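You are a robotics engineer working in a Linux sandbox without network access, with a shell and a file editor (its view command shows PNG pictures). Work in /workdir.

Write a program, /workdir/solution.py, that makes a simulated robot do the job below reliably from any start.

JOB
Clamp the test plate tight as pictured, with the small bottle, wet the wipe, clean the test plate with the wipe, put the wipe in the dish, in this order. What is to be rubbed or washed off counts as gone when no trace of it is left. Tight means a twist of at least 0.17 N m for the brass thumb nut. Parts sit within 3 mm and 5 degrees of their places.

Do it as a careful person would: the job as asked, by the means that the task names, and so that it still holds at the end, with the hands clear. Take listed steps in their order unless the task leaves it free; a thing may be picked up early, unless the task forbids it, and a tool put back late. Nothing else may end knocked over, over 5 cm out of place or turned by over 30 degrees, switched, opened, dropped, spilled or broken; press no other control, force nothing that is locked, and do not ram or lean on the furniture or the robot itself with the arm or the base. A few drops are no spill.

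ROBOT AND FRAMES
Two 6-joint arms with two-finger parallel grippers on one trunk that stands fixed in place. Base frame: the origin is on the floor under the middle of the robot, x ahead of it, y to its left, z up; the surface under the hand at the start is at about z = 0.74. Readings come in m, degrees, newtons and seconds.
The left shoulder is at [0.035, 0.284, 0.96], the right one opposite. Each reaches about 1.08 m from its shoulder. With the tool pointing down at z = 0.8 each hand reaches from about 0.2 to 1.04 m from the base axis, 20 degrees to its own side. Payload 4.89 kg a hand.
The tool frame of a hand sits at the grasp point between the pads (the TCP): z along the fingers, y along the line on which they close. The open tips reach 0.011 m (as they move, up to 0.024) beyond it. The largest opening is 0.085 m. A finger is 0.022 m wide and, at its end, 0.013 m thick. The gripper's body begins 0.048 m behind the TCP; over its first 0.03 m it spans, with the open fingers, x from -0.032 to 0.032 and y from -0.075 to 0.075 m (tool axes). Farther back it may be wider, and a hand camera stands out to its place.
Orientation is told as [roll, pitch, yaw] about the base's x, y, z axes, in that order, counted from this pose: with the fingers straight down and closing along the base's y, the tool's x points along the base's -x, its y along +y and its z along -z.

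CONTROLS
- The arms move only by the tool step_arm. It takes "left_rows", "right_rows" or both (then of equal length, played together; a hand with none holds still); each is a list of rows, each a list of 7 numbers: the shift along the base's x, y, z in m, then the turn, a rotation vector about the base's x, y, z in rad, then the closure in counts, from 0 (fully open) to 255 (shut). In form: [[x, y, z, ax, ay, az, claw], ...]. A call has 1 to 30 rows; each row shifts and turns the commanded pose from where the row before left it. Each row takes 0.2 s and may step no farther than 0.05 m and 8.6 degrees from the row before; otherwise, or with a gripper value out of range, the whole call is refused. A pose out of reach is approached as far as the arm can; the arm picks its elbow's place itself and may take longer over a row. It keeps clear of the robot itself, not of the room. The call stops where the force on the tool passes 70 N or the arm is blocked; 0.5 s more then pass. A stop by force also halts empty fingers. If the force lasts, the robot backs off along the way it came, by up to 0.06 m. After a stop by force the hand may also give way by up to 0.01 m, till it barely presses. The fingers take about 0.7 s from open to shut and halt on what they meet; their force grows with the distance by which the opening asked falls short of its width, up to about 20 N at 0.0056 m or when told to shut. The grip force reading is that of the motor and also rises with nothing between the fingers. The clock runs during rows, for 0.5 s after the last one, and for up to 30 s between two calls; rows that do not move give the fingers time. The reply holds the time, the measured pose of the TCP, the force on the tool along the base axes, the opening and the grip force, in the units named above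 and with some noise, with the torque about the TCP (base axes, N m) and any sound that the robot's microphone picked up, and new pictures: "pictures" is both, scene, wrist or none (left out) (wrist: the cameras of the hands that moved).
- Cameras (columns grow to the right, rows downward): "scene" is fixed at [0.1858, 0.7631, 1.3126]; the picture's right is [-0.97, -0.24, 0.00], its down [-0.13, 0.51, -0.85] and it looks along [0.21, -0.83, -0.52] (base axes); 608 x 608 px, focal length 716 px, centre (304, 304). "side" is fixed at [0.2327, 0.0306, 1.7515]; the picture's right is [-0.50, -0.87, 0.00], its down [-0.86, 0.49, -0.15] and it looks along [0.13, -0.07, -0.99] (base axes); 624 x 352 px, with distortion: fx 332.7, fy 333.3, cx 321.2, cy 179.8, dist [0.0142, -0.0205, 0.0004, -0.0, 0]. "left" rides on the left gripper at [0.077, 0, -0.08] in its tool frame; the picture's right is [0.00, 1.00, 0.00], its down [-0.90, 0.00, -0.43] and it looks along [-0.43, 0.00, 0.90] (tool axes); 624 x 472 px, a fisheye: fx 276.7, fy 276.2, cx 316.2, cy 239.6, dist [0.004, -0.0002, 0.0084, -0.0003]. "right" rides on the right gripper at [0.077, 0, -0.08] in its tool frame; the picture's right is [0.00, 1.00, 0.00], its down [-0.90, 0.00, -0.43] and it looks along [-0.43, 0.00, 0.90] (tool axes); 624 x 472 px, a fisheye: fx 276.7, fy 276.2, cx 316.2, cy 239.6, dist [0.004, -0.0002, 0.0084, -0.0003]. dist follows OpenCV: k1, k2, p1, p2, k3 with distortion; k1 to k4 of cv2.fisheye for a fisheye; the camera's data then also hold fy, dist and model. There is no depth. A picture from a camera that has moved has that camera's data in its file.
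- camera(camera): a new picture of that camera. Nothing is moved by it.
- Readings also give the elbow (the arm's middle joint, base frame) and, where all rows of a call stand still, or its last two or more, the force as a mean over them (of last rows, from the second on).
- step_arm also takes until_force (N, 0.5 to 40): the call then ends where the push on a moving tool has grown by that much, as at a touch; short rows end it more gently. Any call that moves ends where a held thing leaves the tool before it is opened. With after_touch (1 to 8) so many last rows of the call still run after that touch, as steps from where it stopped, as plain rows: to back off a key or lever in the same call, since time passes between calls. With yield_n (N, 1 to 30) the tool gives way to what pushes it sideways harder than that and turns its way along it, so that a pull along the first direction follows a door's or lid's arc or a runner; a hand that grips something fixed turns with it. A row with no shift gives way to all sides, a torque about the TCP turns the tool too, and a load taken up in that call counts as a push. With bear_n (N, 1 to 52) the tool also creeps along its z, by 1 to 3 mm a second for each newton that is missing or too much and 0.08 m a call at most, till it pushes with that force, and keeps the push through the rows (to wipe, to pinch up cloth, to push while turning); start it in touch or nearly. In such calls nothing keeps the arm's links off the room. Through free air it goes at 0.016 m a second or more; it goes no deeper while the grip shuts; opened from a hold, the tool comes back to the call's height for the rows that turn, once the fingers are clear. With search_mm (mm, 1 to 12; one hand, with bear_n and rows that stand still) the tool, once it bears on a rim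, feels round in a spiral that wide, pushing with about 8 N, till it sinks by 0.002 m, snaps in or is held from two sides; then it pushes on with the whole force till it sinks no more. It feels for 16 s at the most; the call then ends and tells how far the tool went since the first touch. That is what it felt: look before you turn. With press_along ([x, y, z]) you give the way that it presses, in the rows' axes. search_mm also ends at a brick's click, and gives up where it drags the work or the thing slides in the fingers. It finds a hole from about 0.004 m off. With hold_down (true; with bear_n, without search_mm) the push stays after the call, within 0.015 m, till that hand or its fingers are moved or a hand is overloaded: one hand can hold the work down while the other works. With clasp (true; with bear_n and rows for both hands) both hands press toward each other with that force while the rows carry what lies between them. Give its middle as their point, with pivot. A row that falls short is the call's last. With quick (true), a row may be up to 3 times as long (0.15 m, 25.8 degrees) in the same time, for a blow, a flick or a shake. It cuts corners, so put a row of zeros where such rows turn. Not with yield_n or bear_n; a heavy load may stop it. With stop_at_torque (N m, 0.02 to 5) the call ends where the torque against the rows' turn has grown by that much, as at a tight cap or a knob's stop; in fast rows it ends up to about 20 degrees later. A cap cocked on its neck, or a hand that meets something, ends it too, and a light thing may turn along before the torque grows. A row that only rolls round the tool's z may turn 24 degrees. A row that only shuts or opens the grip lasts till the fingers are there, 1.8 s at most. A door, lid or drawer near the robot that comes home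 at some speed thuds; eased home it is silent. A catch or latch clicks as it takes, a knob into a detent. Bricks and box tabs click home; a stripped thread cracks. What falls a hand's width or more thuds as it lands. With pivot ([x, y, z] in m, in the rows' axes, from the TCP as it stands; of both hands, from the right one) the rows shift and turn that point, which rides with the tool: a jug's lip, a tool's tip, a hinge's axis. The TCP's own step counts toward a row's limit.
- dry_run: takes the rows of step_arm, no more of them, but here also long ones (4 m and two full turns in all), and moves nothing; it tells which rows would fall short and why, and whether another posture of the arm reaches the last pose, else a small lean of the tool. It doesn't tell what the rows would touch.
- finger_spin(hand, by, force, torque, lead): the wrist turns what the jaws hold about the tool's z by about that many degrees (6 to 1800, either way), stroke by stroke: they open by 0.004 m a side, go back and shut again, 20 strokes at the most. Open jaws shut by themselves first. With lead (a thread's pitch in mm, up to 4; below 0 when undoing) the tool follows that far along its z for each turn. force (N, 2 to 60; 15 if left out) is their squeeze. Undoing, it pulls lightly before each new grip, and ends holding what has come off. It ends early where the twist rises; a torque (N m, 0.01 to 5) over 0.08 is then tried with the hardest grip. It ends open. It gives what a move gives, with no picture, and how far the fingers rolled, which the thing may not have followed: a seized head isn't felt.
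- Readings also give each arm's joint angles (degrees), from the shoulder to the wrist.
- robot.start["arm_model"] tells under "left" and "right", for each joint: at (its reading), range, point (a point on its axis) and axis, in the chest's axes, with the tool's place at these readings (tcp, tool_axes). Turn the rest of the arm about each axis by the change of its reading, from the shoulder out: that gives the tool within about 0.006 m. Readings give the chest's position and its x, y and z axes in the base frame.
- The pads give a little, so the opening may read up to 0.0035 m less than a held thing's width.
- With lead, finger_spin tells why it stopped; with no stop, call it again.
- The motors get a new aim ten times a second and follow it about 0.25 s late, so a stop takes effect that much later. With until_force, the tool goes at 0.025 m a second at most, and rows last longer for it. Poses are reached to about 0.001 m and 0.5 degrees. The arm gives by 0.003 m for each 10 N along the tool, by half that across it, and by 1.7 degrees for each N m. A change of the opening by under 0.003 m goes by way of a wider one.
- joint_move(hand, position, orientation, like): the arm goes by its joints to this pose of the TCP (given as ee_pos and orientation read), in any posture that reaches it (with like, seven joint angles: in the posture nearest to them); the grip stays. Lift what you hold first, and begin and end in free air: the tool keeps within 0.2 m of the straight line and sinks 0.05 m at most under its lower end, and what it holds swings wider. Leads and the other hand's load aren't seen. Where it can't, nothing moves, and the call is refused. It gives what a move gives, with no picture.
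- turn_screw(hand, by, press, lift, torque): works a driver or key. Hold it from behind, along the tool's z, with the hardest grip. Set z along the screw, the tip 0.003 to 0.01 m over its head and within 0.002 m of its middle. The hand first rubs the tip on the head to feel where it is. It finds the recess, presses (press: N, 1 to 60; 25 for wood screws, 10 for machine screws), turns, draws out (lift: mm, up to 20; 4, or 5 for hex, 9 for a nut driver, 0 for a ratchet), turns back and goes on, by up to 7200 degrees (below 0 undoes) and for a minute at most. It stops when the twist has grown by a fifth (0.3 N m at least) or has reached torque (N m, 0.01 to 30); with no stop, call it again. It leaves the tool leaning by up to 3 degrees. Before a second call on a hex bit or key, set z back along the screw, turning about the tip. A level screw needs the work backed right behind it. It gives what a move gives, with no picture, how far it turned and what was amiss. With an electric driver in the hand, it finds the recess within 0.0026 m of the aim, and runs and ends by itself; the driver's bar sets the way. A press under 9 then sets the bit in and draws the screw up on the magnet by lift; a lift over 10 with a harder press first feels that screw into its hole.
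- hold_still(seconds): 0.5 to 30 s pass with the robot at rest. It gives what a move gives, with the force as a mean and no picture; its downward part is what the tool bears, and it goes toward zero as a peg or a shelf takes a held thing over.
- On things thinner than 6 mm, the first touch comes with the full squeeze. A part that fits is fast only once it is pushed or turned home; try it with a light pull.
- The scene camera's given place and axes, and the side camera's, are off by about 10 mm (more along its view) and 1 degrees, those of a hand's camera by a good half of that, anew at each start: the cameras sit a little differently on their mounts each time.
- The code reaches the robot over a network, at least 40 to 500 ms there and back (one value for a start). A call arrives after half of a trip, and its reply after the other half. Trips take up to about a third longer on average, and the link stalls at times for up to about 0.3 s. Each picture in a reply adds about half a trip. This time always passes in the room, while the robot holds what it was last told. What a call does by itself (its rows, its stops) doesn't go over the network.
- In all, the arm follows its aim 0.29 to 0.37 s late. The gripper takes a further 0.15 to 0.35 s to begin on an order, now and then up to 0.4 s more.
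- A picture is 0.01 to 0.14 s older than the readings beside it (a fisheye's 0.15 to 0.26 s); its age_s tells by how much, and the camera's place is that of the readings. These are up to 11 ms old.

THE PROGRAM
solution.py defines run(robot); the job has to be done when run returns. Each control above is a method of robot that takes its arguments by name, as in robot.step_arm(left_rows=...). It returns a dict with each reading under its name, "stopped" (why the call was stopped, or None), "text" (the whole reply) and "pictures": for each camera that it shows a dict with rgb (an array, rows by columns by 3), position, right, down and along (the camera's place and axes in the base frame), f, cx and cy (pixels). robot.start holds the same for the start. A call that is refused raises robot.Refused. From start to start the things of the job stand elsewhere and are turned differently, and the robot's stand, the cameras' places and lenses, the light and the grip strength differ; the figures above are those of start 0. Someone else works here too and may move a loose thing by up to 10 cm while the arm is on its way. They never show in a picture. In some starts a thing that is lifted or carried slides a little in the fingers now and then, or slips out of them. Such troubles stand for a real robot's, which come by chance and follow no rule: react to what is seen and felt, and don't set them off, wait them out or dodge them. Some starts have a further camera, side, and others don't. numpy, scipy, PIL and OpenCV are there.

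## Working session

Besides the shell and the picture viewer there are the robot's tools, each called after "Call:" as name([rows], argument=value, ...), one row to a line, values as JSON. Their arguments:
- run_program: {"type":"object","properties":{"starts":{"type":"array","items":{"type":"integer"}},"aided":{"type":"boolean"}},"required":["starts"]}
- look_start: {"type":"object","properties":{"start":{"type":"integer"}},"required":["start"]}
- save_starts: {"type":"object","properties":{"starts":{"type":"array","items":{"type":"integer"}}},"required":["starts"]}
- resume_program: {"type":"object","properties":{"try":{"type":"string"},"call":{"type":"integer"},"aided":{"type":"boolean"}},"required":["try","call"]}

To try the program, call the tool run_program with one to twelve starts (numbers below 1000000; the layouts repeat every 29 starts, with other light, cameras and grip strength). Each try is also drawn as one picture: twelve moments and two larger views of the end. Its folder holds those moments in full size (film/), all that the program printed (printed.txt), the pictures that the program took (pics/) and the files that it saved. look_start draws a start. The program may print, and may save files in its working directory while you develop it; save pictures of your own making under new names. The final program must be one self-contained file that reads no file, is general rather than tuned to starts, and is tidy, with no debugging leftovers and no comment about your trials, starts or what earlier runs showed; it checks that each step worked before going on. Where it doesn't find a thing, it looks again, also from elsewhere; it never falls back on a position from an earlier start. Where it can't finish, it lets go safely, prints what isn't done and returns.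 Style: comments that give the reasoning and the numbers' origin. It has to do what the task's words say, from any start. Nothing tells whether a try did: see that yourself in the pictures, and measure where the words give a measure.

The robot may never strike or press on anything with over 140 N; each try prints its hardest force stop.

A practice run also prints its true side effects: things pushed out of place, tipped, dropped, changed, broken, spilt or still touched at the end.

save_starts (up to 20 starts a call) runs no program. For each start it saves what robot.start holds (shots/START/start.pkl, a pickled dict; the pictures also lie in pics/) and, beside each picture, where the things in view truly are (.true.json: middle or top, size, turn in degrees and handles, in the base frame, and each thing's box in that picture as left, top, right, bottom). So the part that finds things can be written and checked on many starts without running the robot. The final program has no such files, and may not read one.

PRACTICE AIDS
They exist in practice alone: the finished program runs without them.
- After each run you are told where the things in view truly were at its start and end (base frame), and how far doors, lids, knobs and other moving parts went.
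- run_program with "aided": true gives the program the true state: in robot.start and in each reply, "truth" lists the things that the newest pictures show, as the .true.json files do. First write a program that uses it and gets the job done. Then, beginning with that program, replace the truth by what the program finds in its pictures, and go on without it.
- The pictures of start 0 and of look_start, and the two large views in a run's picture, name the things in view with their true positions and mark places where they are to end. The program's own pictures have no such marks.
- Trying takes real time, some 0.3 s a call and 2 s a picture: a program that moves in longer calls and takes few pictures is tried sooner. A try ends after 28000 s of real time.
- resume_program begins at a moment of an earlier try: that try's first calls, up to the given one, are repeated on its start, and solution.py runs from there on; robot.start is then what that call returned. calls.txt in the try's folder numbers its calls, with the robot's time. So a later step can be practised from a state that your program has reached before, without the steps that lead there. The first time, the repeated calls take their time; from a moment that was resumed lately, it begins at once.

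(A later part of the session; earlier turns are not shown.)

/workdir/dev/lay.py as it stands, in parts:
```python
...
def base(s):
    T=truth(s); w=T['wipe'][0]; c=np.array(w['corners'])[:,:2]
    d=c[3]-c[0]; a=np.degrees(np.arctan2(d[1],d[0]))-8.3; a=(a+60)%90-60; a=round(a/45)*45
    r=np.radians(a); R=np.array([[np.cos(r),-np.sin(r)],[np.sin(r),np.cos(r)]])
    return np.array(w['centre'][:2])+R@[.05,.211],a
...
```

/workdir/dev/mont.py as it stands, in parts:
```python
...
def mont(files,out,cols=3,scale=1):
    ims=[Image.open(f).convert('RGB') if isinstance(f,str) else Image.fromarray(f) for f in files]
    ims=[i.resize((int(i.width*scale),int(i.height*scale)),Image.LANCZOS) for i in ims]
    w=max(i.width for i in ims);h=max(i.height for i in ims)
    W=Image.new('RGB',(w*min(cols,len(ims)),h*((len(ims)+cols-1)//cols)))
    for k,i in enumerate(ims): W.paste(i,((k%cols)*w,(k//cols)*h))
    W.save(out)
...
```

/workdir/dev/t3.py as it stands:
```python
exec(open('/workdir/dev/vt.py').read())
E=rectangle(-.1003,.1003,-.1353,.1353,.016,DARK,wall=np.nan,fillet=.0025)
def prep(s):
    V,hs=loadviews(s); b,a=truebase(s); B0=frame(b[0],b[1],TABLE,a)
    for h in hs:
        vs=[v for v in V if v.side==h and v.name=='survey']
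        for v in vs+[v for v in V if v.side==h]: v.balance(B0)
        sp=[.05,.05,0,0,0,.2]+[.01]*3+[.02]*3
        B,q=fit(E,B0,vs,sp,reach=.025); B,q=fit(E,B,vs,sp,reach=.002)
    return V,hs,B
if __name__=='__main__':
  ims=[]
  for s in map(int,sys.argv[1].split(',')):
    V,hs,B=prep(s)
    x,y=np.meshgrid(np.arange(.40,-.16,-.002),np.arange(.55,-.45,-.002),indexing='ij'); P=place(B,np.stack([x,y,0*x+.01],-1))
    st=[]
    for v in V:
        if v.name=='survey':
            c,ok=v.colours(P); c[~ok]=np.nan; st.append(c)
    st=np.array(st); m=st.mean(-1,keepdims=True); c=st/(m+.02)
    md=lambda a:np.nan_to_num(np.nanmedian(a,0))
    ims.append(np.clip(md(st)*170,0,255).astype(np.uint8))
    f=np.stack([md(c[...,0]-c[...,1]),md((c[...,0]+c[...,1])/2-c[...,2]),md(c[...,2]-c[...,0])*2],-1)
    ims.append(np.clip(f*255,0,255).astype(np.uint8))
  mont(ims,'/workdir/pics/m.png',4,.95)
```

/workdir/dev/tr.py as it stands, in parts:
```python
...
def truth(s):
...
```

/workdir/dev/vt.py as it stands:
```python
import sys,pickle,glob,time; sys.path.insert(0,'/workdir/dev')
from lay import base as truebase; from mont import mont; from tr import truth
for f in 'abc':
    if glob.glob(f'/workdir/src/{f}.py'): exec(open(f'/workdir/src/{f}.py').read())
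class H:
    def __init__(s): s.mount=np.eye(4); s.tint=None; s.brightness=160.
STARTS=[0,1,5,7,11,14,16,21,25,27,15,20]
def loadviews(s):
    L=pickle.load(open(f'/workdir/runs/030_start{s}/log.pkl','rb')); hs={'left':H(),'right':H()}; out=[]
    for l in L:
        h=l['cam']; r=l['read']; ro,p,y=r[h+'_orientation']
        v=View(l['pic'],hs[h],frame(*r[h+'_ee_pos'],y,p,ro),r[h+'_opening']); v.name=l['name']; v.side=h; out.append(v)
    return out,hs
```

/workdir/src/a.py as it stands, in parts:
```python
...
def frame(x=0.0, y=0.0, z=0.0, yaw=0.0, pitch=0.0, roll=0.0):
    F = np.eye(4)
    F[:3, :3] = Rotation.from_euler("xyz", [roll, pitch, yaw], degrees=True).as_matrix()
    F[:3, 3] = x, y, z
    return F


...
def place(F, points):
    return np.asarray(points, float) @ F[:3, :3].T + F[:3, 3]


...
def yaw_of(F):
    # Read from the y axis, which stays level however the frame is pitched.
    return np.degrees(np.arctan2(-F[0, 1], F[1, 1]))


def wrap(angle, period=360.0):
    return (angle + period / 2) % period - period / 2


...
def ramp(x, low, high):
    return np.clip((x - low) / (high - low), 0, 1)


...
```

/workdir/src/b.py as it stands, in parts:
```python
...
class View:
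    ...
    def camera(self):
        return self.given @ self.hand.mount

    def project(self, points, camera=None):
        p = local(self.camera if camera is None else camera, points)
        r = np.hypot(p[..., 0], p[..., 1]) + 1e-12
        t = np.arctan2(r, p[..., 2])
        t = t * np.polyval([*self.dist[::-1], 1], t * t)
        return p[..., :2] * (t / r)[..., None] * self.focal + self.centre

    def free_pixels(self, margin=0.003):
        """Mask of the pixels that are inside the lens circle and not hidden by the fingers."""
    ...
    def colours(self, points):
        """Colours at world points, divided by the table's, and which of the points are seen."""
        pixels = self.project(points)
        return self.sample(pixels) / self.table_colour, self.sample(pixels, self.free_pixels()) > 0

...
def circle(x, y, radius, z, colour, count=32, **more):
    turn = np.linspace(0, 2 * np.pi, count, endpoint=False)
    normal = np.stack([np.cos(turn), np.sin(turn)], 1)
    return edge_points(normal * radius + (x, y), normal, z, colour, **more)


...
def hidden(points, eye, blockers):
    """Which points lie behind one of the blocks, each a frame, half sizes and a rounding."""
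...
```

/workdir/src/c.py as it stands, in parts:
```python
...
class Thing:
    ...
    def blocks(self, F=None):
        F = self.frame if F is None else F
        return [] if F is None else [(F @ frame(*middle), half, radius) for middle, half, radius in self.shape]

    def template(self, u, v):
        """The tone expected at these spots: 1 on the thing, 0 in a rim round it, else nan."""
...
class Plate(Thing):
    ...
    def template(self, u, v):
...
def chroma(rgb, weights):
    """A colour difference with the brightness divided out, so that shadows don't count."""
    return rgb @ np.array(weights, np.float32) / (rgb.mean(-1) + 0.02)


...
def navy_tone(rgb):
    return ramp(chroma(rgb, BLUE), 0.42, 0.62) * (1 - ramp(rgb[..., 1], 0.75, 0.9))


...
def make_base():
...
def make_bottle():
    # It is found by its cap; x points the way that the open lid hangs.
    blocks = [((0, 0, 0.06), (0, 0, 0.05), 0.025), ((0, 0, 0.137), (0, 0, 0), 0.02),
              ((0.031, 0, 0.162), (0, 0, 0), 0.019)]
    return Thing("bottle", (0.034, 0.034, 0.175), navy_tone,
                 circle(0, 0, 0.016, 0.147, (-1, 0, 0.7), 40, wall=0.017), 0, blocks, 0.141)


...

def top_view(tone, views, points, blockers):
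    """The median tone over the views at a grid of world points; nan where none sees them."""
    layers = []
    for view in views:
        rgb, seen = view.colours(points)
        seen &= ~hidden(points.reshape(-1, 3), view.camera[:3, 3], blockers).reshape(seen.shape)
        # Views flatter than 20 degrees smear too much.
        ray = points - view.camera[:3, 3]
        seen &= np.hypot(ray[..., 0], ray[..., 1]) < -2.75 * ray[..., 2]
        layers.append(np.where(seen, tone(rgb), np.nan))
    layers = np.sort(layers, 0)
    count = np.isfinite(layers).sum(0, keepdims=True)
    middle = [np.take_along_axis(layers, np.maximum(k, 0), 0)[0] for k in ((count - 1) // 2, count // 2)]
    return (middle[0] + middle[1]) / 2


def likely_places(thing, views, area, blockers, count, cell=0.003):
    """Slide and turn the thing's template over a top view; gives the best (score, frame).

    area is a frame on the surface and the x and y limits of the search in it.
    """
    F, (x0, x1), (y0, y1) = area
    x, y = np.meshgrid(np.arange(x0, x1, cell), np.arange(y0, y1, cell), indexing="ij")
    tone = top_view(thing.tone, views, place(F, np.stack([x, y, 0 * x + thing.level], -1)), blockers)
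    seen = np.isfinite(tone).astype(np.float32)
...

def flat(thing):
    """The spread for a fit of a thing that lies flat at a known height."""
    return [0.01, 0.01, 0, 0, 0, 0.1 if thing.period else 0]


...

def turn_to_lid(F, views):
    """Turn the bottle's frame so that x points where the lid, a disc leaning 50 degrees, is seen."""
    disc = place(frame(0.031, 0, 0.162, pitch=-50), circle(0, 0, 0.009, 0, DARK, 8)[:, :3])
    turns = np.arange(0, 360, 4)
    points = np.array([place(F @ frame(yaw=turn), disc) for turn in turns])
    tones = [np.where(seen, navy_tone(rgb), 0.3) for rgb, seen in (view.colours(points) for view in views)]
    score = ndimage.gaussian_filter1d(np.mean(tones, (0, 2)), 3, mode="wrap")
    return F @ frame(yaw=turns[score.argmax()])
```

```bash
cd /workdir; python3 - <<'EOF'
s=open('src/c.py').read()
old=s[s.index("def likely_places"):s.index("def flat(thing)")]
new='''def likely_places(thing, views, area, blockers, cell, doubtful=None):
    """Slide and turn the thing's template over a top view; gives the three best (score, frame).

    area is a frame on the surface and the x and y limits of the search in it.  Where
    doubtful(x, y) is true, bare table doesn't count against the thing.
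    """
    F, (x0, x1), (y0, y1) = area
    x, y = np.meshgrid(np.arange(x0, x1, cell), np.arange(y0, y1, cell), indexing="ij")
    tone = top_view(thing.tone, views, place(F, np.stack([x, y, 0 * x + thing.level], -1)), blockers)
    if doubtful:
        tone[doubtful(x, y) & (tone < 0.15)] = np.nan
    seen = np.isfinite(tone).astype(np.float32)
    tone = np.nan_to_num(tone).astype(np.float32)
    half = int(np.hypot(*thing.size[:2]) / 2 / cell) + 6
    a, b = np.mgrid[-half:half + 1, -half:half + 1] * cell

    def correlate(image, kernel):
        return cv2.filter2D(image, -1, kernel.astype(np.float32), borderType=cv2.BORDER_CONSTANT)

    turns = np.arange(0, thing.period or 1, 4)
    scores = []
    for turn in np.radians(turns):
        t = thing.template(a * np.cos(turn) + b * np.sin(turn), b * np.cos(turn) - a * np.sin(turn))
        w = np.isfinite(t) / np.isfinite(t).sum()
        variance, t = np.nanvar(t), np.nan_to_num(t)
        error = correlate(tone ** 2, w) - 2 * correlate(tone, w * t) + correlate(seen, w * t * t)
        # 1 is a perfect match and 0 no better than a plain surface; what is hidden proves nothing.
        match = 1 - error / np.maximum(correlate(seen, w), 0.05) / variance
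        scores.append(match * np.sqrt(abs(correlate(seen, t / t.sum()))))
    scores, out = np.array(scores), []
    for _ in range(3):
        k, i, j = np.unravel_index(scores.argmax(), scores.shape)
        out.append((scores[k, i, j], F @ frame(x[i, j], y[i, j], 0, turns[k])))
        alike = abs(wrap(turns - turns[k], thing.period or 360)) < 30
        scores[alike, max(i - 6, 0):i + 7, max(j - 6, 0):j + 7] = -1
    return out


'''
s=s.replace(old,new)
open('src/c.py','w').write(s)
EOF
cat > dev/t5.py <<'EOF'
__name__='x'; exec(open('/workdir/dev/t3.py').read())
NAMES={'plate':'test plate','silver bar':'head clamp bar','red bar':'tail clamp bar','nut':'brass thumb nut','bottle':'small bottle','wipe':'wipe','dish':'dish'}
for s in (STARTS if len(sys.argv)<2 else map(int,sys.argv[1].split(','))):
    V,hs,B=prep(s); T=truth(s); base=make_base(); base.frame=B; vs=[v for v in V if v.name=='survey']
    area=(B,(-.17,.37),(-.45,.5)); bl=base.blocks()[:1]; line=f'{s}: '
    for mk in (make_bottle,make_tail_bar,make_plate,make_dish,make_wipe,make_head_bar,make_nut,make_nut):
        th=mk(); t0=time.time(); dbt=(lambda x,y:(abs(x)<.2)&(abs(y)<.235)) if th.name=='plate' else None
        c=likely_places(th,vs,area,bl,.003,dbt); t1=time.time(); r=[fit(th.edges,F,vs,flat(th),.0075,bl) for _,F in c]; qs=[round(float(q),2) for _,q in r]
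        F=r[int(np.argmax([a[0]*b for a,b in zip(c,qs)]))][0]
        if th.name=='bottle': F=turn_to_lid(F,vs)@frame(yaw=-90)
        t=min(T[NAMES[th.name]],key=lambda t:np.hypot(*(t['centre'][:2]-F[:2,3])))
        e=(F[:2,3]-t['centre'][:2])*1e3; ey=wrap(yaw_of(F)-t.get('yaw',0),360 if th.name=='bottle' else th.period or 1)
        if th.name=='bottle': F=F@frame(yaw=90)
        th.frame=F; bl=bl+(th.blocks() if th.name!='dish' else [(F@frame(z=.011),th.size/2,0)])
        print('   ',s,th.name,e.round(1),round(ey,1),[round(float(x[0]),2) for x in c],qs,round(t1-t0,1),round(time.time()-t1,1))
EOF
python3 dev/t5.py 0,11,5,15,21,27
```

```text
    0 bottle [ 1. -2.] 6.0 [0.33, 0.23, 0.2] [0.75, 0.0, 0.0] 0.3 0.2
    0 red bar [ 1.3 -0.6] -0.2 [0.76, 0.54, 0.49] [0.97, 0.79, 0.74] 2.0 0.7
    0 plate [ 1.  -0.9] 0.1 [0.66, 0.41, 0.27] [0.75, 0.64, 0.13] 3.5 0.8
    0 dish [ 0.6 -0.1] -0.5 [0.92, 0.54, 0.52] [0.93, 0.42, 0.35] 2.2 0.4
    0 wipe [ 0.6 -2. ] 8.0 [0.93, 0.43, 0.41] [0.89, 0.34, 0.14] 0.9 0.4
    0 silver bar [ 0.6 -1.3] -0.5 [0.88, 0.64, 0.62] [0.74, 0.22, 0.26] 1.3 0.6
    0 nut [ 0.  -1.5] 0.0 [0.81, 0.7, 0.29] [0.65, 0.64, 0.65] 0.5 0.3
    0 nut [-0.2 -0.1] 0.0 [0.7, 0.29, 0.29] [0.64, 0.65, 0.55] 0.4 0.3
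    11 bottle [ 1.4 -1.2] -20.9 [0.56, 0.22, 0.2] [0.77, 0.0, 0.0] 0.2 0.1
    11 red bar [1.1 1.9] 0.0 [0.77, 0.6, 0.55] [0.68, 0.53, 0.57] 1.5 0.5
    11 plate [0.3 1. ] -0.1 [0.44, 0.28, 0.27] [0.51, 0.05, 0.07] 2.7 0.5
    11 dish [0.3 1.4] 0.4 [0.9, 0.54, 0.37] [0.92, 0.6, 0.08] 1.8 0.5
    11 wipe [0.  0.1] 8.1 [0.96, 0.47, 0.44] [0.81, 0.15, 0.06] 1.0 0.4
    11 silver bar [0.8 0.3] 0.3 [0.84, 0.64, 0.62] [0.65, 0.14, 0.13] 1.2 0.4
    11 nut [0.2 1.3] 0.1 [0.85, 0.85, 0.33] [0.61, 0.65, 0.62] 0.4 0.3
    11 nut [-0.1  0.9] 0.1 [0.85, 0.33, 0.3] [0.61, 0.62, 0.63] 0.4 0.3
    5 bottle [ 0.7 -1.5] 15.1 [0.6, 0.23, 0.21] [0.69, 0.0, 0.0] 0.2 0.1
    5 red bar [ 1.2 -0.1] 0.3 [0.91, 0.71, 0.64] [0.87, 0.7, 0.73] 1.5 0.7
    5 plate [ 0.8 -1.2] 0.1 [0.71, 0.38, 0.28] [0.93, 0.73, 0.08] 3.1 0.5
    5 dish [-0.2 -0.8] -0.0 [0.92, 0.4, 0.39] [0.9, 0.13, 0.35] 1.8 0.3
    5 wipe [ 0.2 -2. ] 8.0 [0.92, 0.41, 0.4] [0.86, 0.15, 0.07] 0.8 0.3
    5 silver bar [ 0.2 -1. ] -0.3 [0.92, 0.64, 0.61] [0.61, 0.2, 0.24] 1.1 0.4
    5 nut [ 0.5 -0.7] 0.1 [0.88, 0.85, 0.33] [0.68, 0.64, 0.57] 0.4 0.3
    5 nut [-0.1 -1. ] 0.1 [0.85, 0.33, 0.29] [0.64, 0.57, 0.48] 0.3 0.3
    15 bottle [ 0.8 -2.5] -2.1 [0.46, 0.25, 0.2] [0.78, 0.18, 0.0] 0.2 0.2
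    15 red bar [ 0.7 -0.3] 0.4 [0.88, 0.68, 0.68] [0.75, 0.6, 0.61] 1.4 0.5
    15 plate [ 0.6 -1.3] 0.3 [0.75, 0.41, 0.32] [0.93, 0.71, 0.08] 2.5 0.5
    15 dish [ 0.8 -0.9] 0.1 [0.91, 0.42, 0.39] [0.94, 0.14, 0.05] 1.7 0.3
    15 wipe [ 0.2 -2.4] 8.1 [0.93, 0.41, 0.39] [0.84, 0.07, 0.11] 0.8 0.3
    15 silver bar [ 0.8 -1.6] 0.3 [0.95, 0.65, 0.65] [0.62, 0.1, 0.14] 1.1 0.4
    15 nut [ 0.4 -1.5] -0.1 [0.94, 0.9, 0.3] [0.66, 0.65, 0.57] 0.4 0.4
    15 nut [-0.3 -1.3] -0.1 [0.9, 0.3, 0.3] [0.65, 0.57, 0.57] 0.5 0.4
    21 bottle [-1.1 -0.8] 6.0 [0.31, 0.2, 0.2] [0.81, 0.0, 0.0] 0.3 0.2
    21 red bar [-0.3  0.2] -0.2 [0.96, 0.73, 0.71] [0.81, 0.71, 0.64] 1.9 0.7
    21 plate [-0.6  0.4] -0.1 [0.84, 0.53, 0.28] [0.99, 0.77, 0.09] 3.5 0.7
    21 dish [-1.7  0.7] -0.3 [0.85, 0.38, 0.35] [0.95, 0.14, 0.23] 2.4 0.5
    21 wipe [-2.   0.1] -37.0 [0.95, 0.37, 0.31] [0.87, 0.3, 0.13] 0.9 0.4
    21 silver bar [-1.8  0.2] -0.4 [0.85, 0.68, 0.62] [0.66, 0.16, 0.31] 1.5 0.7
    21 nut [-0.9  1.3] -0.0 [0.88, 0.8, 0.31] [0.86, 0.66, 0.54] 0.6 0.5
    21 nut [-2.1  0.8] -0.0 [0.8, 0.31, 0.29] [0.66, 0.54, 0.53] 0.4 0.4
    27 bottle [ 1.2 -2.4] -10.0 [0.45, 0.23, 0.22] [0.62, 0.0, 0.59] 0.3 0.2
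    27 red bar [ 1.2 -1.2] -0.3 [0.85, 0.65, 0.63] [0.77, 0.61, 0.61] 1.7 0.7
    27 plate [-0.1 -1.4] -0.4 [0.8, 0.51, 0.28] [0.99, 0.77, 0.43] 3.3 0.7
    27 dish [-0.2 -1. ] -0.3 [0.9, 0.38, 0.33] [0.92, 0.15, 0.05] 2.2 0.5
    27 wipe [-0.3 -2.3] 7.9 [0.96, 0.44, 0.41] [0.83, 0.04, 0.16] 0.9 0.3
    27 silver bar [-0.1 -1.9] 0.4 [0.95, 0.67, 0.66] [0.69, 0.34, 0.14] 1.3 0.6
    27 nut [-0.2 -1.1] -0.0 [0.93, 0.71, 0.29] [0.66, 0.6, 0.53] 0.5 0.4
    27 nut [ 0.1 -0.2] -0.0 [0.71, 0.29, 0.29] [0.6, 0.53, 0.53] 0.4 0.4
```

```bash
cd /workdir; cat > dev/t8.py <<'EOF'
__name__='x'; exec(open('/workdir/dev/t3.py').read())
ims=[]
for s in (0,11,21,27):
    V,hs,B=prep(s); t=truth(s)['small bottle'][0]; F=frame(*t['centre'][:2],TABLE,t['yaw']+90)
    for v in [v for v in V if v.name=='survey'][:8]:
        c=v.project(place(F,[0,0,.14])); 
        im=cv2.getRectSubPix(v.rgb,(90,90),tuple(map(float,c))); im=cv2.resize(im,None,fx=2,fy=2,interpolation=cv2.INTER_CUBIC)
        tone=navy_tone(im/v.table_colour)
        im=np.clip(im,0,255).astype(np.uint8)
        disc=place(frame(0.031,0,0.162,pitch=-50),circle(0,0,0.014,0,DARK,16)[:,:3])
        for p in v.project(place(F,np.r_[disc,circle(0,0,.016,.147,DARK,16)[:,:3]])): cv2.circle(im,tuple(((p-c)*2+89.5).round().astype(int).tolist()),0,(255,255,0))
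        ims.append(im)
mont(ims,'/workdir/pics/m.png',8,1)
EOF
python3 dev/t8.py
```

```text
(no output)
```

View /workdir/pics/m.png

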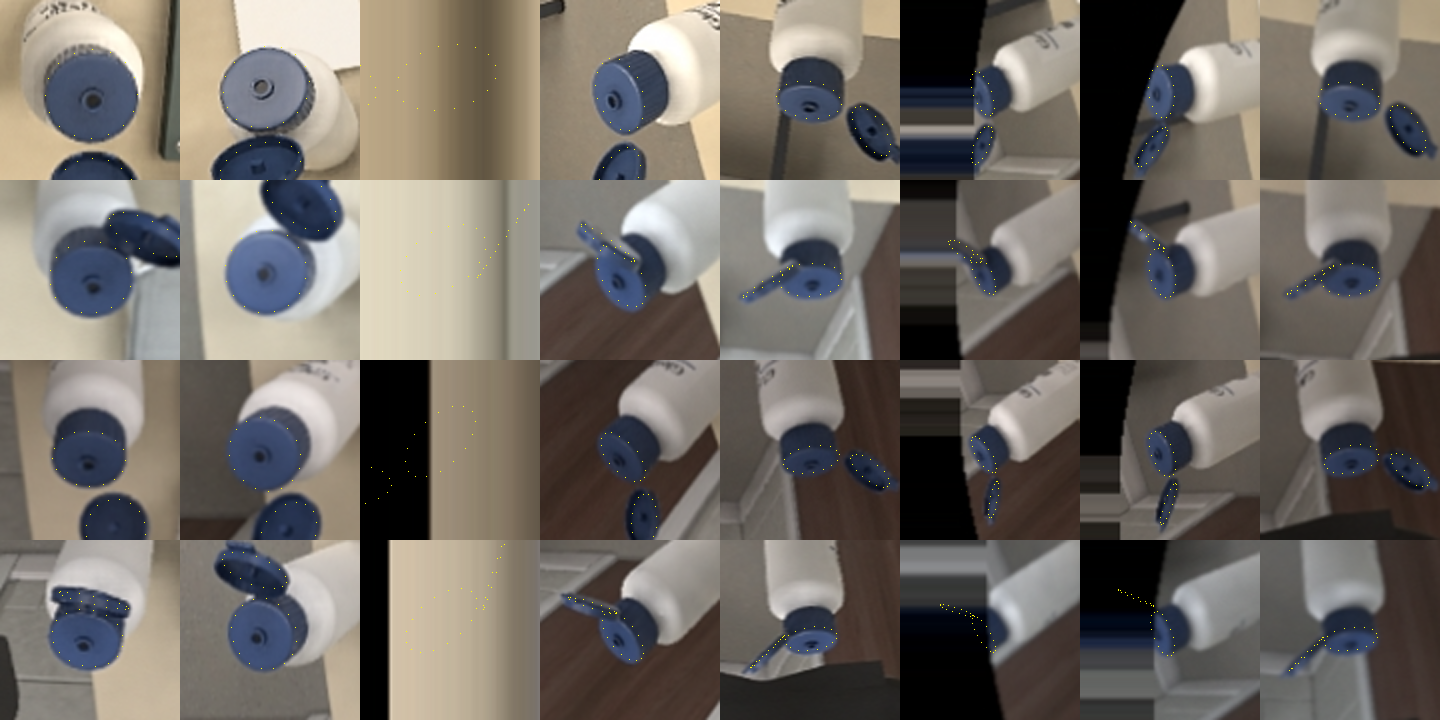

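```bash
cd /workdir; cat > dev/t9.py <<'EOF'
__name__='x'; exec(open('/workdir/dev/t3.py').read())
for s in STARTS:
    V,hs,B=prep(s); t=truth(s)['small bottle'][0]; vs=[v for v in V if v.name=='survey']; base=make_base(); base.frame=B; bl=base.blocks()[:1]
    out=[]
    for size,lo,hi,rim,g in((.034,-.001,.003,.012,(.75,.9)),(.034,-.003,.008,.018,(.75,.9)),(.034,-.003,.008,.018,(.85,1.0))):
        th=make_bottle(); th.template=lambda u,v:np.where(np.hypot(u,v)-size/2<rim,1-ramp(np.hypot(u,v)-size/2,lo,hi),np.nan)
        th.tone=lambda rgb:ramp(chroma(rgb, BLUE), 0.42, 0.62) * (1 - ramp(rgb[..., 1], *g))
        th.size=np.array([.04,.04,.175])
        c=likely_places(th,vs,(B,(-.17,.37),(-.45,.5)),bl,.003); out.append([round(float(x[0]),2) for x in c[:2]])
    F,q=fit(th.edges,c[0][1],vs,flat(th),.0075,bl); errs=[]
    for r in(.009,.012,.015):
        disc = place(frame(0.031, 0, 0.162, pitch=-50), circle(0, 0, r, 0, DARK, 16)[:, :3])
        turns = np.arange(0, 360, 4)
        points = np.array([place(F @ frame(yaw=turn), disc) for turn in turns])
        tones = [np.where(seen, navy_tone(rgb), 0.3) for rgb, seen in (view.colours(points) for view in vs)]
        score = ndimage.gaussian_filter1d(np.mean(tones, (0, 2)), 3, mode="wrap")
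        errs.append(round(wrap(yaw_of(F)+turns[score.argmax()]-90-t['yaw'])))
    print(s,out,round(q,2),errs)
EOF
python3 dev/t9.py
```

```text
0 [[0.33, 0.23], [0.37, 0.27], [0.37, 0.27]] 0.75 [6, 6, 2]
1 [[0.6, 0.2], [0.37, 0.25], [0.37, 0.25]] 0.7 [7, 3, 7]
5 [[0.6, 0.23], [0.62, 0.27], [0.62, 0.27]] 0.69 [15, 11, 15]
7 [[0.47, 0.36], [0.54, 0.33], [0.54, 0.33]] 0.75 [-1, -1, -1]
11 [[0.56, 0.22], [0.54, 0.27], [0.54, 0.27]] 0.77 [-21, -21, -17]
14 [[0.43, 0.2], [0.44, 0.25], [0.44, 0.25]] 0.84 [-6, -2, -6]
16 [[0.53, 0.36], [0.45, 0.36], [0.45, 0.36]] 0.23 [174, 174, 174]
21 [[0.31, 0.2], [0.31, 0.26], [0.31, 0.26]] 0.82 [6, 6, 6]
25 [[0.59, 0.21], [0.58, 0.27], [0.58, 0.27]] 0.73 [-3, -7, -11]
27 [[0.45, 0.23], [0.34, 0.28], [0.34, 0.28]] 0.63 [-10, -6, -34]
15 [[0.46, 0.25], [0.57, 0.25], [0.57, 0.25]] 0.79 [-2, 154, 154]
20 [[0.33, 0.2], [0.26, 0.25], [0.26, 0.25]] 0.0 [147, 155, 159]
```

```bash
cd /workdir; cat > dev/t8.py <<'EOF'
__name__='x'; exec(open('/workdir/dev/t3.py').read())
ims=[]
for s in (11,16,15,20):
    V,hs,B=prep(s); t=truth(s)['small bottle'][0]; F=frame(*t['centre'][:2],TABLE,t['yaw']+90); a=[];b=[]
    for v in [v for v in V if v.name=='survey']:
        c=v.project(place(F,[0,0,.14])); 
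        im=cv2.getRectSubPix(v.rgb,(130,130),tuple(map(float,c)))
        tone=navy_tone(im/v.table_colour)*cv2.getRectSubPix(v.free_pixels().astype(np.float32),(130,130),tuple(map(float,c)))
        a.append(np.clip(im,0,255).astype(np.uint8)); b.append((np.dstack([tone]*3)*255).astype(np.uint8))
    ims+=a+b
mont(ims,'/workdir/pics/m.png',10,1)
EOF
python3 dev/t8.py
```

```text
(no output)
```

View /workdir/pics/m.png

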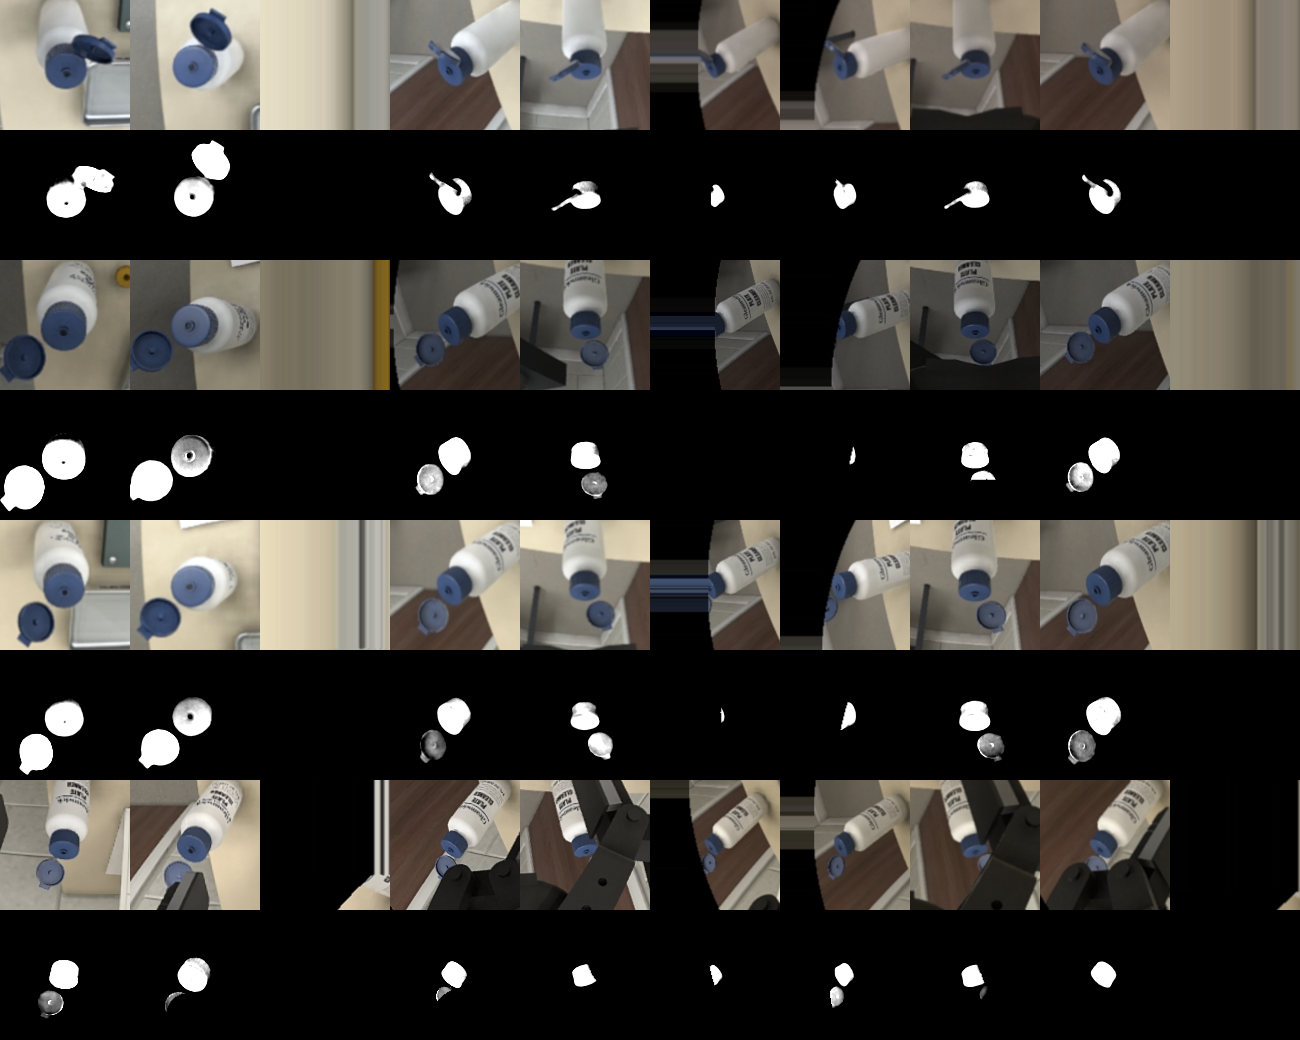

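```bash
cd /workdir; python3 - <<'EOF'
s=open('src/c.py').read()
old=s[s.index("def top_view"):s.index("def likely_places")]
new='''def top_view(tone, views, points, blockers):
    """The mean tone over the views at a grid of world points; nan where none sees them."""
    total, weights = 0.0, 0.0
    for view in views:
        rgb, seen = view.colours(points)
        seen &= ~hidden(points.reshape(-1, 3), view.camera[:3, 3], blockers).reshape(seen.shape)
        # Flat views smear whatever has height, so steep ones count most; under 20 degrees not at all.
        ray = view.camera[:3, 3] - points
        steep = ray[..., 2] / np.linalg.norm(ray, axis=-1)
        weight = np.where(seen & (steep > 0.34), steep ** 8, 0)
        total, weights = total + weight * tone(rgb), weights + weight
    return np.where(weights > 0, total / (weights + 1e-12), np.nan)


'''
s=s.replace(old,new)
old=s[s.index("def turn_to_lid"):]
new='''def turn_to_lid(F, views):
    """Turn the bottle's frame so that x points where the lid, a disc leaning 50 degrees, is seen."""
    disc = place(frame(0.031, 0, 0.162, pitch=-50), circle(0, 0, 0.012, 0, DARK, 16)[:, :3])
    turns = np.arange(0, 360, 4)
    tone = top_view(navy_tone, views, np.array([place(F @ frame(yaw=turn), disc) for turn in turns]), [])
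    score = ndimage.gaussian_filter1d(np.nan_to_num(tone, nan=0.3).mean(1), 3, mode="wrap")
    return F @ frame(yaw=turns[score.argmax()])
'''
s=s.replace(old,new)
s=s.replace("ramp(chroma(rgb, BLUE), 0.42, 0.62) * (1 - ramp(rgb[..., 1], 0.75, 0.9))","ramp(chroma(rgb, BLUE), 0.36, 0.54) * (1 - ramp(rgb[..., 1], 0.75, 0.9))")
open('src/c.py','w').write(s)
s=open('dev/t5.py').read()
s=s.replace("vs=[v for v in V if v.name=='survey']","vs=[v for v in V if v.name!='low']").replace("print('   ',s,th.name,e.round(1),round(ey,1),[round(float(x[0]),2) for x in c],qs,round(t1-t0,1),round(time.time()-t1,1))","line+=f\"| {th.name[:3]} {np.hypot(*e):.1f} {ey if th.period in(180,360) or th.name=='bottle' else 0:.0f} s{c[0][0]:.2f}/{c[1][0]:.2f} q{qs[0]:.2f}/{qs[1]:.2f} \"\n    print(line)")
open('dev/t5.py','w').write(s)
EOF
python3 dev/t5.py
```

```text
0: | bot 2.2 2 s0.55/0.47 q0.77/0.11 | red 1.5 -0 s0.90/0.65 q0.96/0.79 | pla 1.4 0 s0.66/0.41 q0.75/0.64 | dis 0.6 -1 s0.91/0.53 q0.91/0.19 | wip 2.0 0 s0.96/0.49 q0.90/0.40 | sil 1.5 -0 s0.91/0.74 q0.75/0.21 | nut 1.5 0 s0.89/0.86 q0.65/0.63 | nut 0.3 0 s0.86/0.31 q0.63/0.71 
1: | bot 2.2 3 s0.59/0.21 q0.68/0.15 | red 1.1 0 s0.78/0.56 q0.78/0.65 | pla 1.3 -1 s0.82/0.50 q0.97/0.75 | dis 1.3 0 s0.91/0.40 q0.90/0.13 | wip 2.8 0 s0.95/0.40 q0.80/0.35 | sil 1.9 0 s0.91/0.70 q0.63/0.11 | nut 2.3 0 s0.88/0.86 q0.62/0.61 | nut 1.3 0 s0.86/0.30 q0.61/0.63 
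5: | bot 1.6 3 s0.68/0.22 q0.75/0.11 | red 1.2 0 s0.94/0.72 q0.87/0.74 | pla 1.5 0 s0.75/0.42 q0.93/0.74 | dis 0.8 0 s0.92/0.53 q0.87/0.13 | wip 2.0 0 s0.98/0.37 q0.85/0.30 | sil 1.1 -0 s0.94/0.71 q0.62/0.18 | nut 0.9 0 s0.94/0.89 q0.68/0.64 | nut 1.1 0 s0.89/0.34 q0.64/0.60 
7: | bot 1.9 -1 s0.56/0.42 q0.77/0.08 | red 0.9 0 s0.88/0.64 q0.90/0.73 | pla 1.6 -0 s0.82/0.51 q0.99/0.75 | dis 1.3 0 s0.89/0.35 q0.90/0.14 | wip 1.8 0 s0.96/0.39 q0.80/0.36 | sil 1.8 -0 s0.93/0.72 q0.68/0.12 | nut 0.4 0 s0.90/0.88 q0.71/0.73 | nut 0.6 0 s0.90/0.30 q0.71/0.65 
11: | bot 1.5 -1 s0.49/0.19 q0.74/0.00 | red 2.0 -0 s0.77/0.58 q0.66/0.49 | pla 1.0 -0 s0.44/0.27 q0.52/0.09 | dis 1.5 0 s0.92/0.55 q0.89/0.41 | wip 0.1 0 s0.96/0.53 q0.79/0.35 | sil 0.8 0 s0.85/0.72 q0.65/0.18 | nut 1.0 0 s0.94/0.87 q0.61/0.65 | nut 1.4 0 s0.87/0.33 q0.65/0.53 
14: | bot 1.8 -6 s0.60/0.28 q0.86/0.11 | red 0.6 0 s0.94/0.72 q0.75/0.63 | pla 1.0 -0 s0.79/0.51 q0.96/0.77 | dis 1.0 -0 s0.92/0.37 q0.94/0.19 | wip 1.9 0 s0.98/0.38 q0.82/0.38 | sil 1.6 -0 s0.97/0.66 q0.63/0.30 | nut 2.2 0 s0.95/0.89 q0.65/0.64 | nut 2.4 0 s0.89/0.32 q0.64/0.49 
16: | bot 1.6 -2 s0.69/0.48 q0.80/0.07 | red 0.5 -0 s0.94/0.74 q0.75/0.59 | pla 1.1 0 s0.79/0.50 q0.95/0.71 | dis 0.8 0 s0.92/0.47 q0.95/0.12 | wip 1.4 0 s0.98/0.59 q0.88/0.35 | sil 1.2 -1 s0.97/0.68 q0.69/0.38 | nut 0.9 0 s0.89/0.89 q0.65/0.64 | nut 1.3 0 s0.89/0.31 q0.64/0.61 
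21: | bot 1.1 2 s0.86/0.53 q0.83/0.07 | red 0.3 -0 s0.95/0.71 q0.81/0.62 | pla 0.8 -0 s0.82/0.54 q0.96/0.75 | dis 1.8 -0 s0.88/0.44 q0.90/0.25 | wip 1.9 0 s0.98/0.37 q0.89/0.17 | sil 1.8 -0 s0.88/0.63 q0.66/0.31 | nut 1.6 0 s0.91/0.86 q0.82/0.64 | nut 2.3 0 s0.86/0.31 q0.64/0.55 
25: | bot 2.0 -3 s0.66/0.03 q0.73/0.09 | red 1.6 -1 s0.90/0.74 q0.67/0.50 | pla 1.1 -0 s0.81/0.54 q0.94/0.71 | dis 0.7 0 s0.85/0.40 q0.76/0.14 | wip 1.7 0 s0.95/0.50 q0.88/0.34 | sil 1.5 -0 s0.94/0.68 q0.71/0.09 | nut 1.7 0 s0.90/0.89 q0.62/0.61 | nut 1.2 0 s0.89/0.32 q0.61/0.53 
27: | bot 2.8 -6 s0.58/0.45 q0.67/0.17 | red 1.9 -0 s0.91/0.68 q0.75/0.61 | pla 1.4 -0 s0.80/0.50 q0.97/0.75 | dis 1.0 -0 s0.91/0.42 q0.90/0.00 | wip 2.3 0 s0.98/0.37 q0.86/0.27 | sil 2.0 0 s0.98/0.68 q0.68/0.39 | nut 1.2 0 s0.95/0.85 q0.65/0.59 | nut 0.2 0 s0.85/0.32 q0.59/0.54 
15: | bot 2.6 2 s0.76/0.68 q0.85/0.10 | red 0.9 0 s0.92/0.72 q0.74/0.61 | pla 1.4 0 s0.78/0.42 q0.93/0.72 | dis 1.3 0 s0.92/0.48 q0.93/0.14 | wip 2.5 0 s0.96/0.41 q0.83/0.36 | sil 1.7 0 s0.96/0.70 q0.62/0.13 | nut 1.6 0 s0.96/0.93 q0.65/0.65 | nut 1.3 0 s0.93/0.31 q0.65/0.58 
20: | bot 1.7 179 s0.60/0.50 q0.84/0.28 | red 0.9 -0 s0.92/0.72 q0.90/0.75 | pla 1.6 -0 s0.83/0.52 q0.95/0.72 | dis 1.6 0 s0.92/0.42 q0.93/0.14 | wip 2.1 0 s0.98/0.43 q0.88/0.33 | sil 1.8 -0 s0.88/0.59 q0.62/0.30 | nut 1.2 0 s0.94/0.87 q0.60/0.64 | nut 2.2 0 s0.87/0.32 q0.64/0.57 
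```

```bash
cd /workdir; cat runs/*/printed.txt | grep -o "stop [^[]*\[.*" | sed 's/[0-9.-]\+/N/g' | cut -c1-330 | sort | uniq -c | sort -rn | head -40; grep -h -i "dry\|reach" runs/027_start3/printed.txt | cut -c1-400 | head -8; cat dev/e16.py | head -40
```

```text
    162 stop  []
     63 stop None ["right joints allow a turn about the tool's z of: [N, N]"]
     32 stop None ["left joints allow a turn about the tool's z of: [N, N]"]
     15 stop stopped in row N (right hand): the force on the tool changed by as much as was asked; the commanded pose now lies on the row's line, as far along as the tool got []
     12 stop  ['fingers rolled: N', 'strokes: N']
      7 stop the jaws are shut, and hold nothing ['fingers rolled: N', 'strokes: N']
      6 stop stopped in row N (right hand): the force on the tool changed by as much as was asked; the commanded pose now lies on the row's line, as far along as the tool got ["right joints allow a turn about the tool's z of: [N, N]", "stopped in row N (right hand): the force on the tool changed by as much as was asked; the commanded po
      6 stop stopped in row N (left hand): the force on the tool changed by as much as was asked; the commanded pose now lies on the row's line, as far along as the tool got []
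      6 stop  ["left hand out of reach, approached as far as the arm can: row N (row N: the arm would meet the robot's body; short by N m and N degrees)"]
      3 stop stopped in row N (left hand): the held thing left the tool; the commanded pose is now the measured one []
      2 stop  ["right hand out of reach, approached as far as the arm can: row N (row N: the arm would meet the robot's body; short by N m and N degrees)"]
      1 stop the twist at the wrist rose to the torque asked for ['fingers rolled: N', 'strokes: N']
      1 stop stopped in row N (right hand): the held thing left the tool; the commanded pose is now the measured one []
      1 stop stopped in row N (left hand): the force on the tool changed by as much as was asked; the commanded pose now lies on the row's line, as far along as the tool got ['heard: snap']
{'stopped': None, 'text': "right hand would fall short: row 2, 3, 4 (row 2: the arm would meet the robot's body; short by 0.155 m and 0.0 degrees; another posture of the arm reaches the last pose)", 'right hand would fall short': "row 2, 3, 4 (row 2: the arm would meet the robot's body; short by 0.155 m and 0.0 degrees; another posture of the arm reaches the last pose)", 'pictures': {}}
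{'stopped': None, 'text': 'every row is in reach', 'every row is in reach': '', 'pictures': {}}
{'stopped': None, 'text': 'right hand would fall short: row 1 (row 1: joint 3 at its end (1 is at the shoulder); short by 0.336 m and 0.0 degrees; no clear posture reaches the last pose from here)', 'right hand would fall short': 'row 1 (row 1: joint 3 at its end (1 is at the shoulder); short by 0.336 m and 0.0 degrees; no clear posture reaches the last pose from here)', 'pictures': {}}
def run(robot):
    x=X(robot)
    o=robot.dry_run(right_rows=[[-.3,0,-.3,0,0,0,0],[-.2,0,0,0,0,0,0],[.3,0,0.1,0,0,3.0,0],[0,0,0,0,0,1.0,0]]); print(o)
    o=robot.dry_run(right_rows=[[-.1,0,-.1,0,0,0,0]]); print(o)
    o=robot.dry_run(right_rows=[[.6,0,-.1,0,0,0,0]]); print(o)
    x.go('left',[.42,.45,1.15]); x.go('right',[.5,-.3,1.0])
    rng=np.random.default_rng(0); out=[]
    p0,Rc=x.pose('right')
    for i in range(400):
        a=rng.uniform(-.3,1.3); r=rng.uniform(.2,.5); p=np.array([.06+r*np.cos(a),-.42+r*np.sin(a),rng.uniform(.74,1.0)])
        R=ori(0,rng.choice([0,0,rng.uniform(-85,85)]),rng.uniform(-140,140))
        w=Rot.from_matrix(R@Rc.T).as_rotvec()
        try: o=robot.dry_run(right_rows=[[0,0,0,*map(float,w),0],[*map(float,p-p0),0,0,0,0]])
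        except robot.Refused as e: print(e); continue
        out.append((p,R,o['text']))
    pickle.dump((robot.start['arm_model'],x.last['right_joint angles'],out),open('dry.pkl','wb'))
```

```bash
cd /workdir; cat dev/e11.py dev/e12.py dev/e13.py | cut -c1-220; for i in 016 017 018 019 020 021; do echo == $i; cat runs/${i}_start3/printed.txt | cut -c1-200 | grep -i "grip\|squeez\|wet" | head -14; done
```

```text
def run(robot):
    x=X(robot); h='right'; x.claw[h]=116
    p,R=x.pose(h); noz=(np.array([0.524,-0.283,0.993])-p)@R; ax=R[2,:]
    def to(n,R,tag='go'):
        p0,Rc=x.cmd.get(h) or x.pose(h); n0=p0+Rc@noz; w=Rot.from_matrix(R@Rc.T).as_rotvec()
        k=int(max(1,np.ceil(np.linalg.norm(w)/.13),np.ceil(np.linalg.norm(n-n0)/.03))); rows=[]
        for i in range(1,k+1):
            Ri=Rot.from_rotvec(w*i/k).as_matrix()@Rc; pi=n0+(n-n0)*i/k-Ri@noz; rows.append([*(pi-p0),*(w/k),x.claw[h]]); p0=pi
        x.rows(h,rows,tag)
    W=np.array([.302,-.272,0])
    def look():
        x.keep(robot.hold_still(seconds=1.5),'hold',h); x.pic('left')
    to(np.array([.45,-.26,1.0]),ori(0,-30,90))
    to(np.array([.35,-.26,.95]),ori(0,0,90))
    to(W+[0,0,.87],ori(0,30,90))
    x.go('left',R=ori(0,0,0)); x.go('left',[.58,.0,.95],ori(0,0,-80)); x.go('left',[0.48,-0.21,0.85],ori(0,-20,-160))
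    to(W+[0,0,.80],ori(0,60,90))
    to(W+[0,0,.778],ori(0,80,90)); look()
    for c in(117,118,119,120):
        x.grip(h,c); x.pic('left'); look()
    look();look()
    x.grip(h,116); look()
    to(W+[0,0,.80],ori(0,60,90)); to(W+[0,0,.87],ori(0,30,90)); look()
    x.go('left',[.58,.0,.95],ori(0,0,-80)); x.go('left',[.5,.3,1.0],ori(0,0,0))
    to(np.array([.35,-.26,.95]),ori(0,0,90)); to(np.array([.45,-.26,1.0]),ori(0,-30,90)); x.go(h,p,R)
    x.by(h,[0,0,-.09]); x.by(h,[0,0,-.02],until_force=3,tag='down'); x.grip(h,0); x.by(h,-R[:,2]*.09); x.by(h,[0,0,.1]); x.go(h,R=ori(0,0,45)); x.go(h,[.31,-.3,1.0],ori(0,0,0))
    x.go(h,[.302,-.26,.85],ori(0,0,8)); x.still(h); x.pic(h); print(x.log[-1]['truth'])
C0=110; BN=8
def run(robot):
    x=X(robot); h='right'
    def w(): print([t for t in x.log[-1]['truth'] if t['name'] in('wipe',)])
    x.go(h,[.33,-.26,1.0],ori(0,0,98),claw=C0); x.go(h,[.302,-.26,.80]); x.pic(h); w(); x.go(h,[.302,-.26,.772]); robot.hold_still(seconds=25); x.pic(h); w(); x.by(h,[0,0,-.02],until_force=3,tag='down'); x.pic(h)
    x.rows(h,[[0]*6+[C0]]*5,'press',bear_n=BN); x.pic(h); w()
    for c in (190,255):
        x.rows(h,[[0]*6+[c]]*5,'pinch',bear_n=BN); x.claw[h]=255; x.pic(h); w()
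    x.by(h,[0,0,.04],tag='up'); x.still(h,5); x.pic(h); w()
def run(robot):
    x=X(robot); h='right'
    def w(): x.pic(h); t=[t for t in x.log[-1]['truth'] if t['name'] in('wipe',)]; print('   ',t[0]['centre'],t[0]['top_z'],t[0]['corners'])
    x.go(h,[.302,-.26,.80],ori(0,0,98),claw=0); x.go(h,[.302,-.26,.758]); x.by(h,[0,0,-.02],until_force=3,tag='down'); w()
    x.rows(h,[[0]*6+[c] for c in (20,40,60,80,100,120,140,160,180,180,180)],'pinch',bear_n=3); x.claw[h]=180; w()
    x.by(h,[0,0,.004],tag='up'); w()
    x.by(h,[0,0,.004],tag='up'); w()
    x.by(h,[0,0,.01],tag='up'); w()
    x.by(h,[0,0,.02],tag='up'); x.still(h,10); w()
== 016
== 017
== 018
== 019
== 020
== 021
```

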